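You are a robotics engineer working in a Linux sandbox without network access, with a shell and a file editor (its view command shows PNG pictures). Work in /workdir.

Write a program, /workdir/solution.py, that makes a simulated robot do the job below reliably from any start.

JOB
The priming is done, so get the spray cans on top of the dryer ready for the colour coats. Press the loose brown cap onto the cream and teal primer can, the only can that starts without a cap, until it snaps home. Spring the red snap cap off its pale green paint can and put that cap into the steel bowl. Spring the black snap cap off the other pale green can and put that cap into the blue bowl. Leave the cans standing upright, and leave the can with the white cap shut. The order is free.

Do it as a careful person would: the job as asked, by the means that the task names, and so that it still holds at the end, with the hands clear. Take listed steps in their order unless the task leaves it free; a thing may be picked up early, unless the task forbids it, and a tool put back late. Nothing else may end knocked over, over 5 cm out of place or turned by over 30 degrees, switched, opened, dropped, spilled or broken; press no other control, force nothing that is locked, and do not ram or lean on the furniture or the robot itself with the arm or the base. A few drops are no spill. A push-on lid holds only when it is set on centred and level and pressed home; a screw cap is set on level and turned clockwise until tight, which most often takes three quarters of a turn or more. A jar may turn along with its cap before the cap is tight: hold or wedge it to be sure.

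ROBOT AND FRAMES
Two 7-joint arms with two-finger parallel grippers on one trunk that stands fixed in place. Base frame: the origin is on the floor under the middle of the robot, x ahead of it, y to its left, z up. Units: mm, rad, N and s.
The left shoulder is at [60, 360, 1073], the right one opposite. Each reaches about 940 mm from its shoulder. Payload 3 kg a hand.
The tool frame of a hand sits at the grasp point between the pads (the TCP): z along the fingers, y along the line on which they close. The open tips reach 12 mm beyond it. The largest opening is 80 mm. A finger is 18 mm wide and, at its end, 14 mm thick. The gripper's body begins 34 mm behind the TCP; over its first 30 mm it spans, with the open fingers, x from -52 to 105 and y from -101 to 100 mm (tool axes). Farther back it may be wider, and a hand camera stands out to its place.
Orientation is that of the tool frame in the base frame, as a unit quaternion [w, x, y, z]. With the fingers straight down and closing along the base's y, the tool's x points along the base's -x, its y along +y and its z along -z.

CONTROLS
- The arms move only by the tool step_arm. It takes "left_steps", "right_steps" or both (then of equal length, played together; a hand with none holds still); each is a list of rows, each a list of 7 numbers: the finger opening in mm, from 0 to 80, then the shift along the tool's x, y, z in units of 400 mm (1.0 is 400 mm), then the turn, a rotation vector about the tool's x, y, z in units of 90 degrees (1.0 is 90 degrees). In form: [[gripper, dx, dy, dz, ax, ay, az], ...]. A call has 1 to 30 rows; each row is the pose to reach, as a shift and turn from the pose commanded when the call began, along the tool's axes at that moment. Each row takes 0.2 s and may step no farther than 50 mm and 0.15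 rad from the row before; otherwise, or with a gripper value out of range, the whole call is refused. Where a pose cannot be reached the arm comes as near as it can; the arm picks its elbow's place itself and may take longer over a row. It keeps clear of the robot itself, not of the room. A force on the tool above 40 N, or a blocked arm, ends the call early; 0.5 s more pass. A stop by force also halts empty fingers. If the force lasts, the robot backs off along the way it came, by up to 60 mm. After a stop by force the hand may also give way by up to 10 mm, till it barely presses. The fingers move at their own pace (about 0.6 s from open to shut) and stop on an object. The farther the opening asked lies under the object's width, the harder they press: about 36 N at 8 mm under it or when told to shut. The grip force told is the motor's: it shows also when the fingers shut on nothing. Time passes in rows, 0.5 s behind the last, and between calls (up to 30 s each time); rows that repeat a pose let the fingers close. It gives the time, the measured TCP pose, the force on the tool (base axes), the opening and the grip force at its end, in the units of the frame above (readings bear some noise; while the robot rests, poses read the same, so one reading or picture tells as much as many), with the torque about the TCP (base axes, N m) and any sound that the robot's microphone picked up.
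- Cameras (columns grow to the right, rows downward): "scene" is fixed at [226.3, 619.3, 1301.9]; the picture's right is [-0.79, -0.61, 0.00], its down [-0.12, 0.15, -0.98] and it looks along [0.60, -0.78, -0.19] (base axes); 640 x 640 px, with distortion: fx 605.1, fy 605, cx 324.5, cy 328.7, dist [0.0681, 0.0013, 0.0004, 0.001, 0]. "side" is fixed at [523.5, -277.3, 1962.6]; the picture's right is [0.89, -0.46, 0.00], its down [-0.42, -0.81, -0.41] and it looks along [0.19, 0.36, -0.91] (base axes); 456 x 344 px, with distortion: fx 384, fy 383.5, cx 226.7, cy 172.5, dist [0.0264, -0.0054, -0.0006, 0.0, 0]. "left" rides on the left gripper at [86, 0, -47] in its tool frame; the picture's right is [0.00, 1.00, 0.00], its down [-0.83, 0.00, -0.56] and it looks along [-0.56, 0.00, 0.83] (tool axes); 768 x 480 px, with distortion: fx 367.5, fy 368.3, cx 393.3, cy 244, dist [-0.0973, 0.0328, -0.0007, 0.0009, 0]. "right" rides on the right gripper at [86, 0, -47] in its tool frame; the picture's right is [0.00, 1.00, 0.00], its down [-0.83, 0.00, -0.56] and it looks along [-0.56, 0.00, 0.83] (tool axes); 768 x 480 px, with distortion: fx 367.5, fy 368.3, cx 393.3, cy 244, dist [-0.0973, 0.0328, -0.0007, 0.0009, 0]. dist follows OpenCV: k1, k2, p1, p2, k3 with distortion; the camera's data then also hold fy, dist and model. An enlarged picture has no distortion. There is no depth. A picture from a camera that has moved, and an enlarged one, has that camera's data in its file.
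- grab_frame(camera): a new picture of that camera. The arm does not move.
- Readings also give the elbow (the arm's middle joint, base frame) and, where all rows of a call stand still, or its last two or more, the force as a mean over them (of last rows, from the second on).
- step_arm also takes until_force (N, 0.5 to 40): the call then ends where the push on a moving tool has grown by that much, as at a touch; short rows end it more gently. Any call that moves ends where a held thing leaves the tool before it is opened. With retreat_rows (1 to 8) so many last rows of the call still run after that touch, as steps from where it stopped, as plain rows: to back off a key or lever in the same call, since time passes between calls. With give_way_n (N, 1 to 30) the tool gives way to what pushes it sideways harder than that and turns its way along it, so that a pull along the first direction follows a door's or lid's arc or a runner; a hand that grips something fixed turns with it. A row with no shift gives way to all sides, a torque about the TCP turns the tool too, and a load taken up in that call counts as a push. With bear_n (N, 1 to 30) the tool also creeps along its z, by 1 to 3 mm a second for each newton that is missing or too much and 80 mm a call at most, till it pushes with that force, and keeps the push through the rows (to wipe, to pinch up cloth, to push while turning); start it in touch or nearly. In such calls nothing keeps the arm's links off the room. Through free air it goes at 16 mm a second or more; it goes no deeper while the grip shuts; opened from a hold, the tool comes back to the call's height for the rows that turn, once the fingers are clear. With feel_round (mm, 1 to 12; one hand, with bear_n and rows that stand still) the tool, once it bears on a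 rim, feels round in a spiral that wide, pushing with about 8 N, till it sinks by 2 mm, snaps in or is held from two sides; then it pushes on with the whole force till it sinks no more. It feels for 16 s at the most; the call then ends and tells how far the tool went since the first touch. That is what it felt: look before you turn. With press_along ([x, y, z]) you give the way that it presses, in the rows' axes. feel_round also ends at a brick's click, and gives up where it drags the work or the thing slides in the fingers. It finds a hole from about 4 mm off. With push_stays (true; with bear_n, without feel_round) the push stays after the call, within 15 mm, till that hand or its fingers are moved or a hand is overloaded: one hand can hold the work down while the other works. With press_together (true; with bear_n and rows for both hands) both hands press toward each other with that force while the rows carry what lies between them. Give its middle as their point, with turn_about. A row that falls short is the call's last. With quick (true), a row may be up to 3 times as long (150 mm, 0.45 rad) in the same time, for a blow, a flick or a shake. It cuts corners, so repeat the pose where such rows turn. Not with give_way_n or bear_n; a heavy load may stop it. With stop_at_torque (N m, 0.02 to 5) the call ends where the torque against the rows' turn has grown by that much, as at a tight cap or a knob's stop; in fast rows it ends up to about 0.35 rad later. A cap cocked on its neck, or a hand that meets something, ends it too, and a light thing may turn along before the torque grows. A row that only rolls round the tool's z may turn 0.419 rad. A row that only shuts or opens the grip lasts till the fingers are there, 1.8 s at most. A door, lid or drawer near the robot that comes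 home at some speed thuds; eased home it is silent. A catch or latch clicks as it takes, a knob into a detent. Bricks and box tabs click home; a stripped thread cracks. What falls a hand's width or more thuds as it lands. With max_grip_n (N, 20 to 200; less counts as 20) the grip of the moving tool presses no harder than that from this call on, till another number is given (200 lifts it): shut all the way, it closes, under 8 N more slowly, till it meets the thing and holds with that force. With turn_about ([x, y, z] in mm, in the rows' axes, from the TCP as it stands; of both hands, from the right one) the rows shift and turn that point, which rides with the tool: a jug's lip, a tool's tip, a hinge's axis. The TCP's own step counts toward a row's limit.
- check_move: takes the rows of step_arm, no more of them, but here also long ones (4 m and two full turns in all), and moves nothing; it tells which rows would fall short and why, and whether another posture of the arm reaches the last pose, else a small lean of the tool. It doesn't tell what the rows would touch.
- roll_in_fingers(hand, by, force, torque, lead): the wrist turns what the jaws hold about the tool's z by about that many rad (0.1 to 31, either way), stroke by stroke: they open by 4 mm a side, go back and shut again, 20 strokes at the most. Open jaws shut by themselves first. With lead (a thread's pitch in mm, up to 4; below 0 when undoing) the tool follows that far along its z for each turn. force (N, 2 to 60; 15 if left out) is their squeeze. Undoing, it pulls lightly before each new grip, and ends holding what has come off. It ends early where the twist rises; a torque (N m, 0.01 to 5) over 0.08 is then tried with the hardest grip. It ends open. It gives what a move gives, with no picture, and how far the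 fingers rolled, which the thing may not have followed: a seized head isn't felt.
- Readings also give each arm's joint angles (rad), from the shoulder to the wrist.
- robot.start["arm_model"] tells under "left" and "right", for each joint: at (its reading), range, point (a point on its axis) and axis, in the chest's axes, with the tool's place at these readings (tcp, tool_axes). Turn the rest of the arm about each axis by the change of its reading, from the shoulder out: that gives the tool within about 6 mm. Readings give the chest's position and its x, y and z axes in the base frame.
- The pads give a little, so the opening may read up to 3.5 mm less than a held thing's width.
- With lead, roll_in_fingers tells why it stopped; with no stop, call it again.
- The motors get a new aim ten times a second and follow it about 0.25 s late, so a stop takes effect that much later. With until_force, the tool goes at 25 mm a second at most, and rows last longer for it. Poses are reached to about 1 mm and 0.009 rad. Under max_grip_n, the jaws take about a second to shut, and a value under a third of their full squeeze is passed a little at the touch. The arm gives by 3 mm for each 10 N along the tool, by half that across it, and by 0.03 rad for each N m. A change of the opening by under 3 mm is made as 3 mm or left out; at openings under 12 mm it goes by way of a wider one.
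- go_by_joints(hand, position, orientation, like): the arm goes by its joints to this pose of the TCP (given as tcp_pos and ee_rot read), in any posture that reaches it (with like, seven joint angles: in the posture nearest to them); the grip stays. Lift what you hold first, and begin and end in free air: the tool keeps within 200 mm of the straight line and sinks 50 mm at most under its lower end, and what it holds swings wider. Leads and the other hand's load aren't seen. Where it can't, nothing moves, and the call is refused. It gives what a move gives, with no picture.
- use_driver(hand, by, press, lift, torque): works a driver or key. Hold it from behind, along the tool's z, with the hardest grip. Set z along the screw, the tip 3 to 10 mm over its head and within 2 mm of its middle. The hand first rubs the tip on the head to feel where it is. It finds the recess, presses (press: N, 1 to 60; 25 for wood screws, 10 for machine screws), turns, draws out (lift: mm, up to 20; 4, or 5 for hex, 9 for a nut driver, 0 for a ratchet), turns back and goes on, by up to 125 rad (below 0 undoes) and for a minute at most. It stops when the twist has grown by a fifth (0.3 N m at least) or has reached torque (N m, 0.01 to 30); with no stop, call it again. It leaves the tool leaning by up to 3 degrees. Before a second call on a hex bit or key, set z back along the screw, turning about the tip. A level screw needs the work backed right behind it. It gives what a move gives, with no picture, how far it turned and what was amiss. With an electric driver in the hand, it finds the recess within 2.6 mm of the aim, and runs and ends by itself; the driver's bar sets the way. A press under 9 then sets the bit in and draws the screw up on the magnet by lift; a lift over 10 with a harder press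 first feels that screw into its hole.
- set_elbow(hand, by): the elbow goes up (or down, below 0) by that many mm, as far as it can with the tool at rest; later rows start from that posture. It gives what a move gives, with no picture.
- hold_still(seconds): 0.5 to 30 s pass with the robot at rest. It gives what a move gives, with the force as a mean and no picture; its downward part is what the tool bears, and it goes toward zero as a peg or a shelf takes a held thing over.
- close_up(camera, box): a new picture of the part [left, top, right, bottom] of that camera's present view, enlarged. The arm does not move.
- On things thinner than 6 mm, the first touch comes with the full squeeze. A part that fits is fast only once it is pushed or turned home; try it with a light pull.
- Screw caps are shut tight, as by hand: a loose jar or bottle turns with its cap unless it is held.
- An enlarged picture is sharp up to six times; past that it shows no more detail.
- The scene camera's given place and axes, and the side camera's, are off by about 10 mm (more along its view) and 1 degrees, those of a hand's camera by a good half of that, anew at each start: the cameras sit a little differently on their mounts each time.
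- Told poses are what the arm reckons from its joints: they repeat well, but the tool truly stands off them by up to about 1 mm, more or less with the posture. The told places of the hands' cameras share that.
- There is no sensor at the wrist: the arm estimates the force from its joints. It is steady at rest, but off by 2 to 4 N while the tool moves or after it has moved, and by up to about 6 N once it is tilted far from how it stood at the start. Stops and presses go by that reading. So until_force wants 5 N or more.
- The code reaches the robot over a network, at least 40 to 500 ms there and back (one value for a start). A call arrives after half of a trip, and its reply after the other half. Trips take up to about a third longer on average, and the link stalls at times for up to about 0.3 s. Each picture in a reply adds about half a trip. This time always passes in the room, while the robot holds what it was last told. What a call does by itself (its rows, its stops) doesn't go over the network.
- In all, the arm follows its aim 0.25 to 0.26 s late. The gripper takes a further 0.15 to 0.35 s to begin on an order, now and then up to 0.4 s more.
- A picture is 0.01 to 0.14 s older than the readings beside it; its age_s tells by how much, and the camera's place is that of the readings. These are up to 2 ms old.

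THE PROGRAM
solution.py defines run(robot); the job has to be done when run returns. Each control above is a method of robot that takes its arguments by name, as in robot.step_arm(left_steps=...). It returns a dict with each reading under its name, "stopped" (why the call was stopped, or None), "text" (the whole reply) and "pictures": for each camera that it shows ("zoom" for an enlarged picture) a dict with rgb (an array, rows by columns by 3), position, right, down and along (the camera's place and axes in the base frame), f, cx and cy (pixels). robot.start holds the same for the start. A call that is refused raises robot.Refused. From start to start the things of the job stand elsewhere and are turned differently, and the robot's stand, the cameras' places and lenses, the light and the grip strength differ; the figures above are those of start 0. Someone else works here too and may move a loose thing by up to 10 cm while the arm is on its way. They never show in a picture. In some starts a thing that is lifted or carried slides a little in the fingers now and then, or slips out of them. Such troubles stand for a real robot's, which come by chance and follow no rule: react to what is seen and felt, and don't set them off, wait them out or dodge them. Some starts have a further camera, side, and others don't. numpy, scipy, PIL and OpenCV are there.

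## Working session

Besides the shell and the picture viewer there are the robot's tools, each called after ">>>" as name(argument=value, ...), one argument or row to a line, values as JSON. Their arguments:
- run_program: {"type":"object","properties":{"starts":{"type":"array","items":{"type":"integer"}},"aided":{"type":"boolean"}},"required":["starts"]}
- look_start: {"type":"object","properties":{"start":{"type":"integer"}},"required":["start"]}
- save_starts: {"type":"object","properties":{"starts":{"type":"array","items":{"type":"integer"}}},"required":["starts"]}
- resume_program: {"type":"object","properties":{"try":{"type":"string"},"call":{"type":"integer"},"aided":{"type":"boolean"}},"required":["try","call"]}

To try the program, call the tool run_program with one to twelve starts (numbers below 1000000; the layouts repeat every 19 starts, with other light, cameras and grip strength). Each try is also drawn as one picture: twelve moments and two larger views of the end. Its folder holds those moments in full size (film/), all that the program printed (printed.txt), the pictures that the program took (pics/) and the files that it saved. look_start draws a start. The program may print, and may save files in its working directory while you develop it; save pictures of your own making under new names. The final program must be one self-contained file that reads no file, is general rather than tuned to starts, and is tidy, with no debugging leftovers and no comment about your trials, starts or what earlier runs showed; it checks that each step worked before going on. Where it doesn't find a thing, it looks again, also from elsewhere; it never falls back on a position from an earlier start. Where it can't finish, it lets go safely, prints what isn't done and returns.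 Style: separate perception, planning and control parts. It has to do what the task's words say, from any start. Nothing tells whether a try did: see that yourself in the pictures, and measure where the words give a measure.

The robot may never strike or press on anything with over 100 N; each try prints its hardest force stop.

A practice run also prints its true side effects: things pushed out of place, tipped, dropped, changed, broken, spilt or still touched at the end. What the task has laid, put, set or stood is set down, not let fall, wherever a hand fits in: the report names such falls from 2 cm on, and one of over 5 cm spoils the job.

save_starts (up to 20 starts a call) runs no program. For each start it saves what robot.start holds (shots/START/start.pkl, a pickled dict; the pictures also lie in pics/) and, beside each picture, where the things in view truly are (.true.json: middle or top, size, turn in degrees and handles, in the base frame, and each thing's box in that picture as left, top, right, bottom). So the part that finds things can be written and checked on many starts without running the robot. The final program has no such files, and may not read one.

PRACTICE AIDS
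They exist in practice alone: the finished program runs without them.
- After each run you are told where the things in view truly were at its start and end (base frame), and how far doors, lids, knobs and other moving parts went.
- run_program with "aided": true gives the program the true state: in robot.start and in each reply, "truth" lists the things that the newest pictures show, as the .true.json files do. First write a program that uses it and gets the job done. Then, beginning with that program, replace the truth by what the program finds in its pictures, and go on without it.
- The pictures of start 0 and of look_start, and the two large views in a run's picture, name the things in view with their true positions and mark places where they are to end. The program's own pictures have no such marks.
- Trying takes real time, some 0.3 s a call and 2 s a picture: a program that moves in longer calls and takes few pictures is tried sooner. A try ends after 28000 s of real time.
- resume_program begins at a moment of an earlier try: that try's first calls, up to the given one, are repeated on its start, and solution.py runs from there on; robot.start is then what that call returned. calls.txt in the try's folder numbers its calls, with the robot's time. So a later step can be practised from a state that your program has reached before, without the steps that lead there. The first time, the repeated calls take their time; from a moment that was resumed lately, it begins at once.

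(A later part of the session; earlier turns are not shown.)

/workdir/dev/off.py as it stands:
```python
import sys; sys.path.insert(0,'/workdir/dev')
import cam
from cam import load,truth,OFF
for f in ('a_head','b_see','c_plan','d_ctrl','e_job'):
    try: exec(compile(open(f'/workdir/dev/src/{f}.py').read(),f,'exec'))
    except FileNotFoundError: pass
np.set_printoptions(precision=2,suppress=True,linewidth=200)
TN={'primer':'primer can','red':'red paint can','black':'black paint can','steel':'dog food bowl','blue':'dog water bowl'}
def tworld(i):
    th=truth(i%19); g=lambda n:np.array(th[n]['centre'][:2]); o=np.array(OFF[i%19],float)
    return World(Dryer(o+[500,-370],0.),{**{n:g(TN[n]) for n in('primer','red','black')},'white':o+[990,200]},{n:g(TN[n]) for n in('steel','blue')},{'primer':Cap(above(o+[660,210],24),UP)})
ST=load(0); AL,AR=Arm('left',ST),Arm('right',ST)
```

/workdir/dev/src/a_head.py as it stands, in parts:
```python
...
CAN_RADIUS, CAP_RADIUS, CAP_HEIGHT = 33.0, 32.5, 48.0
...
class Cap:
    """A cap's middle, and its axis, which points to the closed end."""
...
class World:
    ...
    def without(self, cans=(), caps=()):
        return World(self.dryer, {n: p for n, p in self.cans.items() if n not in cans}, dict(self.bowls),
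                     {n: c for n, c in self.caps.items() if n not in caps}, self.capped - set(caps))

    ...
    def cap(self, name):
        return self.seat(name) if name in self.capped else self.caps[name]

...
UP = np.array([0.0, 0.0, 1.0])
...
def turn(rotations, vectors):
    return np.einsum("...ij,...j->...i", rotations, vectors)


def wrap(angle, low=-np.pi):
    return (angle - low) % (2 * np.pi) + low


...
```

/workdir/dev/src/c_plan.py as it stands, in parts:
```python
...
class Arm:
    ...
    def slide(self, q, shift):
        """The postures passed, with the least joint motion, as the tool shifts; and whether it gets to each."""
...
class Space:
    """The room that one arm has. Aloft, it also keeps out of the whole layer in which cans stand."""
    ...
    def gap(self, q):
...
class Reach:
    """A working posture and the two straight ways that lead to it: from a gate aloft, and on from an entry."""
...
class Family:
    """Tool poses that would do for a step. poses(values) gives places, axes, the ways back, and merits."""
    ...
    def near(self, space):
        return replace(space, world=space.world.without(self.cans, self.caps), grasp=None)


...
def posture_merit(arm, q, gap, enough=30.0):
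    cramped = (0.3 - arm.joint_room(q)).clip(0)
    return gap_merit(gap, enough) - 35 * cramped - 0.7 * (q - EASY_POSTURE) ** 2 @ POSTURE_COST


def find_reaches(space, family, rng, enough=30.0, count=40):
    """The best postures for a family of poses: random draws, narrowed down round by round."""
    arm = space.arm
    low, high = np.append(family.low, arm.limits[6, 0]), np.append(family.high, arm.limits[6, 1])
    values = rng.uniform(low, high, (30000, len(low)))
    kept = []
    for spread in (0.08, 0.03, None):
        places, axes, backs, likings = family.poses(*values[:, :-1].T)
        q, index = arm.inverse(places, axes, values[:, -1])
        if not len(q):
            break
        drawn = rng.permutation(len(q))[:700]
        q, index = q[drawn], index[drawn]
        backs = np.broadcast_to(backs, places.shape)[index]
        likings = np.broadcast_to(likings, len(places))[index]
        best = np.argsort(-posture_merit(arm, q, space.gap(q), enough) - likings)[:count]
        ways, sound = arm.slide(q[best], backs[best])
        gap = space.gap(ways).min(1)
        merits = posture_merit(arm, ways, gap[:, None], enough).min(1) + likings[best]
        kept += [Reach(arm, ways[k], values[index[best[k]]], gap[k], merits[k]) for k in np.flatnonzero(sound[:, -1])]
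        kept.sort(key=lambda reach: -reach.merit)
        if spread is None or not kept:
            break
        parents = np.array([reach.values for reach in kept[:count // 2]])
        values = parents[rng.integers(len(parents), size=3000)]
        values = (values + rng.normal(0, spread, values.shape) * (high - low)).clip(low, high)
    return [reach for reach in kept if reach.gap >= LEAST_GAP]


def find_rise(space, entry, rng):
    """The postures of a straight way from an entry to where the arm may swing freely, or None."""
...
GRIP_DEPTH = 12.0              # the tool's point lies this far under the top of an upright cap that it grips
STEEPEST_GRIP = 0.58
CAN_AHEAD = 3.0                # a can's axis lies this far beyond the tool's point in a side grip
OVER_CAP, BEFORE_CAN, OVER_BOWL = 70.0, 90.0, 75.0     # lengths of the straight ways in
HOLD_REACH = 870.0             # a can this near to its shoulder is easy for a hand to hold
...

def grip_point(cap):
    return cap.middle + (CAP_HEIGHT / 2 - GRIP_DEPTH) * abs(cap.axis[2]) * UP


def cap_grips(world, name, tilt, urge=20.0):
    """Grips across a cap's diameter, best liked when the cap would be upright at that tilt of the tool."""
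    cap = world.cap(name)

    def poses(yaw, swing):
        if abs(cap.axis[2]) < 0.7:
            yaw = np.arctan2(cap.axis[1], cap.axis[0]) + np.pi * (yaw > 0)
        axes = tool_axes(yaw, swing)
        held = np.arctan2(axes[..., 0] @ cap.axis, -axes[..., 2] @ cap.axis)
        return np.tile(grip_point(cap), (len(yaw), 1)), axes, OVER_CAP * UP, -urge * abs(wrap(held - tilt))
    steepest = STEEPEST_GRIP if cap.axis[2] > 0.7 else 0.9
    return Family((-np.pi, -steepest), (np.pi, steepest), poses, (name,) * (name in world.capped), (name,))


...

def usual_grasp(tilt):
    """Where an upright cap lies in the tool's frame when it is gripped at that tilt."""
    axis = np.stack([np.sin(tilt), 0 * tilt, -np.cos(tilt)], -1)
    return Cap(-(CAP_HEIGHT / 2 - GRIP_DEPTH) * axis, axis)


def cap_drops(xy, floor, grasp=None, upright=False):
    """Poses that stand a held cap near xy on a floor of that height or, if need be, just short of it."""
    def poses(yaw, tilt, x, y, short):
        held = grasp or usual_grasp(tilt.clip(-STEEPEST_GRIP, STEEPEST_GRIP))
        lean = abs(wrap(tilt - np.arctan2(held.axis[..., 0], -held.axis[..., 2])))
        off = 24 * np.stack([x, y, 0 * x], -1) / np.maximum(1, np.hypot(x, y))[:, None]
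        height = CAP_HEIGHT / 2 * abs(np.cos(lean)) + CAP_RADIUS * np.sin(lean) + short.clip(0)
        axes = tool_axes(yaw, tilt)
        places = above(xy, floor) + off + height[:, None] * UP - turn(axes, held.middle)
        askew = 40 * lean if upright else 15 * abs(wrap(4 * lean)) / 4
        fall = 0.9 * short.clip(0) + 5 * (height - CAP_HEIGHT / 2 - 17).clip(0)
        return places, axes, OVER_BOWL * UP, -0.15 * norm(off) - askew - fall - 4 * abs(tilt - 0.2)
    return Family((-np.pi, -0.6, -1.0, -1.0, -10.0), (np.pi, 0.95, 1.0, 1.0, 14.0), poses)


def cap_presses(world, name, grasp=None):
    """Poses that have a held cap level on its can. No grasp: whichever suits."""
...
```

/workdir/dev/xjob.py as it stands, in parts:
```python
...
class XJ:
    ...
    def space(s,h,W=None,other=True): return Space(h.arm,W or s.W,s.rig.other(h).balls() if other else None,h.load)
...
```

```bash
cd /workdir; cat > dev/t1.py <<'E'
exec(open('/workdir/dev/off.py').read())
rng=np.random.default_rng(0)
W=tworld(15); print(W.cans)
LEAST_GAP=-50
for t in (0.5,0.58,0.7,0.85,1.0,1.2):
  g=usual_grasp(t); sp=Space(AL,W.without(caps=['primer']),None,g); f=cap_presses(W,'primer',g)
  rs=find_reaches(f.near(sp),f,rng); print(t,len(rs))
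  for r in rs[:1]:
    print(r.values,r.gap,r.merit,r.posture,r.entry,sp.gap(r.entry), find_rise(sp,r.entry,rng) is not None)
f=cap_presses(W,'primer');rs=find_reaches(f.near(sp),f,rng); print(len(rs)); r=rs[0];print(r.values,r.gap,r.merit,r.posture,r.entry)
E
python dev/t1.py
```

```text
{'primer': array([897., 192.]), 'red': array([ 669., -262.]), 'black': array([636.,  34.]), 'white': array([990., 200.])}
0.5 0
0.58 0
0.7 70
[ 0.53  0.7  -2.14] 30.04058837890625 23.448457049190438 [ 0.4   0.83 -0.23  0.97 -0.41  0.89 -2.14] [ 0.38  0.88 -0.21  0.72 -0.37  1.08 -2.23] 7.9892621241688175 True
0.85 120
[ 0.51  0.85 -1.94] 30.469149964779334 26.318213228866707 [ 0.36  0.76 -0.15  1.12 -0.71  0.75 -1.94] [ 0.35  0.75 -0.12  0.98 -0.66  0.87 -2.06] 7.99938446371425 True
1.0 120
[ 0.53  1.   -1.72] 31.594140356792877 25.69900122217765 [ 0.41  0.75 -0.21  1.18 -0.94  0.69 -1.72] [ 0.39  0.71 -0.16  1.08 -0.86  0.79 -1.85] 7.999694988042165 True
1.2 120
[ 0.62  1.2  -1.42] 30.044897719289423 24.737700532974834 [ 0.44  0.77 -0.2   1.17 -1.25  0.8  -1.42] [ 0.42  0.72 -0.17  1.1  -1.18  0.85 -1.56] 7.999746070327774 True
11
[ 0.35  0.58 -2.4 ] 17.06634521484375 6.484176440444399 [ 0.3   0.83 -0.08  0.94 -0.33  0.91 -2.4 ] [ 0.29  0.92 -0.07  0.6  -0.29  1.15 -2.48]
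```

```bash
cd /workdir; python - <<'E'
s=open('dev/src/c_plan.py').read()
a=s.index('def grip_point('); b=s.index('def cap_grips(')
s=s[:a]+'''def usual_grasp(tilt):
    """Where a cap is to lie in the tool's frame: gripped near the end that faces the palm, and clear of the palm."""
    axis = np.stack([np.sin(tilt), 0 * tilt, -np.cos(tilt)], -1)
    along = (CAP_HEIGHT / 2 - GRIP_DEPTH) * np.clip(3 * np.cos(tilt), -1, 1)
    behind = CAP_HEIGHT / 2 * abs(np.cos(tilt)) - along * np.cos(tilt) + CAP_RADIUS * abs(np.sin(tilt))
    return Cap(np.multiply.outer(np.maximum(behind - PALM_ROOM, 0), UP) - np.expand_dims(along, -1) * axis, axis)


'''+s[b:]
a=s.index('def usual_grasp(tilt):\n    """Where an upright'); b=s.index('def cap_drops(')
s=s[:a]+s[b:]
s=s.replace('''        return np.tile(grip_point(cap), (len(yaw), 1)), axes, OVER_CAP * UP, -urge * abs(wrap(held - tilt))
    steepest = STEEPEST_GRIP if cap.axis[2] > 0.7 else 0.9
    return Family((-np.pi, -steepest), (np.pi, steepest), poses,''','''        return cap.middle - turn(axes, usual_grasp(held).middle), axes, OVER_CAP * UP, -urge * abs(wrap(held - tilt))
    return Family((-np.pi, -STEEPEST_GRIP), (np.pi, STEEPEST_GRIP), poses,''')
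s=s.replace('STEEPEST_GRIP = 0.58\n','PALM_ROOM = 28.0               # and the cap may reach this far behind it\nSTEEPEST_GRIP = 0.8\n')
s=s.replace('OVER_CAP, BEFORE_CAN, OVER_BOWL = 70.0, 90.0, 75.0','OVER_CAP, BEFORE_CAN, OVER_BOWL = 66.0, 90.0, 75.0')
s=s.replace('''        best = np.argsort(-posture_merit(arm, q, space.gap(q), enough) - likings)[:count]
        ways, sound = arm.slide(q[best], backs[best])
''','''        best = np.argsort(-posture_merit(arm, q, space.gap(q), enough) - likings)[:6 * count]
        ways, sound = arm.slide(q[best], backs[best])
        sound = np.flatnonzero(sound[:, -1])[:count]
        best, ways = best[sound], ways[sound]
''').replace('''        kept += [Reach(arm, ways[k], values[index[best[k]]], gap[k], merits[k]) for k in np.flatnonzero(sound[:, -1])]
''','''        kept += [Reach(arm, *fields) for fields in zip(ways, values[index[best]], gap, merits)]
''')
open('dev/src/c_plan.py','w').write(s)
E
export OMP_NUM_THREADS=1 OPENBLAS_NUM_THREADS=1; (python dev/tplan.py "range(0,19,2)" > /tmp/a.txt 2>&1 &  python dev/tplan.py "range(1,19,2)" > /tmp/b.txt 2>&1; wait); cat /tmp/a.txt /tmp/b.txt
```

```text
== layout 0
   black left tilt -0.07 merit 8 [move black [  0. -72.] right gap 39 m 27] hold 31 pull 23 tilt -0.07 drop 28 tilt 0.35 room 0.37
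   red right tilt -0.21 merit -11 [move red [-48. -60.] left gap 11 m 2] hold 35 pull 34 tilt -0.21 drop 26 tilt -0.53 room 0.25
   primer left tilt 0.65 merit 27 pull 24 tilt 0.65 drop 30 tilt 0.65 room 0.47
   time 27.1
== layout 2
   black right tilt 0.18 merit 23 hold 35 pull 31 tilt 0.19 drop 27 tilt 0.30 room 0.55
   red right tilt -0.23 merit 15 [move red [-12.  36.] right gap 36 m 28] hold 33 pull 32 tilt -0.23 drop 26 tilt -0.28 room 0.47
   primer left tilt 0.24 merit 30 pull 22 tilt 0.24 drop 31 tilt 0.24 room 1.05
   time 17.2
== layout 4
   red right tilt 0.20 merit 24 hold 48 pull 33 tilt 0.20 drop 26 tilt 0.16 room 0.58
   black left tilt 0.43 merit 6 [move black [-84.  60.] right gap 25 m 20] hold 35 pull 32 tilt 0.43 drop 22 tilt 0.40 room 0.30
   primer left tilt -0.13 merit 28 pull 20 tilt -0.11 drop 30 tilt -0.11 room 0.74
   time 36.0
== layout 6
   red right tilt -0.20 merit 18 hold 41 pull 30 tilt -0.20 drop 25 tilt -0.19 room 0.38
   black right tilt 0.20 merit 1 hold 30 pull 29 tilt 0.20  PUT DOWN [535. -50.]
   black left tilt 0.80 merit -25 [move black [12. 36.] left gap 32 m 27] pull 25 tilt 0.80 drop 9 tilt -0.57 room 0.09
   primer left tilt -0.06 merit 17 pull 11 tilt -0.07 drop 30 tilt -0.07 room 1.01
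   time 73.1
== layout 8
   red right tilt 0.34 merit 22 hold 49 pull 29 tilt 0.34 drop 26 tilt 0.33 room 0.67
   black right tilt 0.20 merit 2 hold 38 pull 29 tilt 0.20  PUT DOWN [535. -90.]
   black right tilt 0.80 merit -14 [move black [-24.  36.] right gap 46 m 27] pull 25 tilt 0.80 drop 10blue tilt -0.60 room 0.29
   primer left tilt 0.25 merit 29 pull 22 tilt 0.25 drop 58 tilt 0.25 room 0.74
   time 69.3
== layout 10
   red right tilt 0.21 merit 25 hold 32 pull 31 tilt 0.21 drop 26 tilt 0.18 room 1.16
   black left tilt 0.53 merit 1 [move primer [-24.  36.] right gap 22 m 15] hold 33 pull 35 tilt 0.53 drop 15white tilt 0.47 room 0.31
   primer left tilt -0.13 merit 28 pull 22 tilt -0.13 drop 32 tilt -0.13 room 1.00
   time 16.2
== layout 12
   black right tilt -0.54 merit 12 hold 43 pull 3arm tilt -0.53 drop 20 tilt -0.52 room 0.38
   red right tilt -0.58 merit 11 hold 32 pull 25 tilt -0.57 drop 19 tilt -0.60 room 0.34
   primer left tilt 0.27 merit 6 pull 8 tilt 0.24 drop 40 tilt 0.24 room 0.43
   time 11.8
== layout 14
   red right tilt 0.19 merit 25 hold 30 pull 31 tilt 0.18 drop 27 tilt 0.08 room 0.64
   black left tilt 0.20 merit 23 hold 36 pull 20 tilt 0.21 drop 26 tilt 0.30 room 0.62
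   primer left tilt -0.15 merit 28 pull 22 tilt -0.16 drop 30 tilt -0.16 room 0.65
   time 12.0
== layout 16
   red right tilt -0.50 merit 16 hold 32 pull 27 tilt -0.48 drop 24 tilt -0.51 room 0.31
   black right tilt 0.04 merit -27 [move red [  0. -72.] left gap 50 m 27] [move black [ 0. 24.] left gap 38 m 27] hold 29 pull 28 tilt 0.04 drop 13 tilt 0.61 room 0.23 short 1
   primer left tilt 0.07 merit 14 pull 9black tilt 0.07 drop 31 tilt 0.07 room 0.44
   time 35.6
== layout 18
   red right tilt -0.49 merit 15 [move red [-12.  12.] right gap 35 m 28] hold 32 pull 20 tilt -0.49 drop 30 tilt -0.24 room 0.44 short 3
   black left tilt -0.57 merit 1 [move primer [-36.   0.] right gap 36 m 26] hold 30 pull 16arm tilt -0.57 drop 15blue tilt -0.60 room 0.37 short 2
   primer left tilt 0.26 merit 30 pull 17primer tilt 0.26 drop 45 tilt 0.26 room 1.00
   time 25.0
== layout 1
   red right tilt 0.18 merit 25 hold 30 pull 39 tilt 0.18 drop 27 tilt 0.21 room 0.92
   black left tilt 0.56 merit 8 hold 19 pull 23 tilt 0.56 drop 18 tilt 0.63 room 0.31
   primer left tilt 0.02 merit 23 pull 13 tilt 0.02 drop 52 tilt 0.02 room 0.86
   time 16.4
== layout 3
   red right tilt -0.46 merit 9 [move red [-48. -24.] right gap 34 m 26] hold 31 pull 28 tilt -0.45 drop 22 tilt -0.48 room 0.34
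   black left tilt -0.15 merit 7 hold 31 pull 22 tilt -0.13 drop 21 tilt 0.49 room 0.32
   primer left tilt 0.29 merit 29 pull 22 tilt 0.29 drop 62 tilt 0.29 room 0.53
   time 17.7
== layout 5
   black right tilt 0.03 merit 2 [move red [ 0. 60.] right gap 52 m 27] hold 17 pull 21 tilt 0.03  PUT DOWN [ 585. -170.]
   black left tilt 0.34 merit 12 [move red [-12. -36.] right gap 52 m 27] pull 22 tilt 0.34 drop 22 tilt 0.34 room 0.34
   red right tilt -0.49 merit 10 hold 41 pull 33 tilt -0.49 drop 20 tilt -0.46 room 0.33 short 5
   primer left tilt 0.26 merit 30 pull 22 tilt 0.26 drop 32 tilt 0.26 room 0.89
   time 60.7
== layout 7
   red right tilt -0.54 merit 13 hold 30 pull 27 tilt -0.53 drop 20 tilt -0.55 room 0.31
   black right tilt -0.42 merit -5 [move red [ -12. -132.] left gap 52 m 27] hold 30 pull 14arm tilt -0.42 drop 21 tilt -0.60 room 0.24
   primer left tilt 0.26 merit 23 pull 15 tilt 0.23 drop 30 tilt 0.23 room 0.11
   time 22.9
== layout 9
   red right tilt -0.47 merit 17 hold 20 pull 28 tilt -0.49 drop 28 tilt -0.20 room 0.48
   black left tilt -0.47 merit 9 hold 31 pull 32 tilt -0.47 drop 18 tilt -0.39 room 0.38
   primer left tilt 0.25 merit 29 pull 15 tilt 0.25 drop 44 tilt 0.25 room 1.04
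   time 13.5
== layout 11
   red right tilt -0.50 merit 7 [move red [-84.  24.] right gap 30 m 26] hold 41 pull 37 tilt -0.49 drop 25 tilt -0.47 room 0.39
   black right tilt -0.49 merit 2 [move black [-24. -84.] right gap 30 m 26] hold 27 pull 19 tilt -0.49 drop 20 tilt -0.46 room 0.31
   primer left tilt 0.22 merit 27 pull 15 tilt 0.23 drop 64 tilt 0.23 room 0.74
   time 16.3
== layout 13
   red left tilt 0.28 merit 23 hold 29 pull 34 tilt 0.28 drop 27 tilt 0.34 room 0.40
   black right tilt -0.61 merit -3 [move red [ 0. 84.] right gap 41 m 25] hold 32 pull 27 tilt -0.62 drop 13blue tilt -0.60 room 0.32
   primer left tilt 0.27 merit 29 pull 22 tilt 0.27 drop 30 tilt 0.27 room 0.81
   time 31.8
== layout 15
   red right tilt 0.23 merit 19 hold 32 pull 27 tilt 0.22 drop 28 tilt 0.40 room 0.28
   black right tilt -0.29 merit 16 hold 31 pull 17arm tilt -0.29 drop 24 tilt -0.41 room 0.54
   primer left tilt 0.76 merit 27 pull 22 tilt 0.78 drop 30 tilt 0.78 room 0.43
   time 10.3
== layout 17
   red right tilt 0.21 merit 23 hold 33 pull 26 tilt 0.22 drop 26 tilt 0.22 room 0.70
   black right tilt -0.40 merit 15 hold 51 pull 24 tilt -0.39 drop 22 tilt -0.42 room 0.35
   primer left tilt 0.26 merit 29 pull 22 tilt 0.26 drop 31 tilt 0.26 room 0.59
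   time 10.4
```

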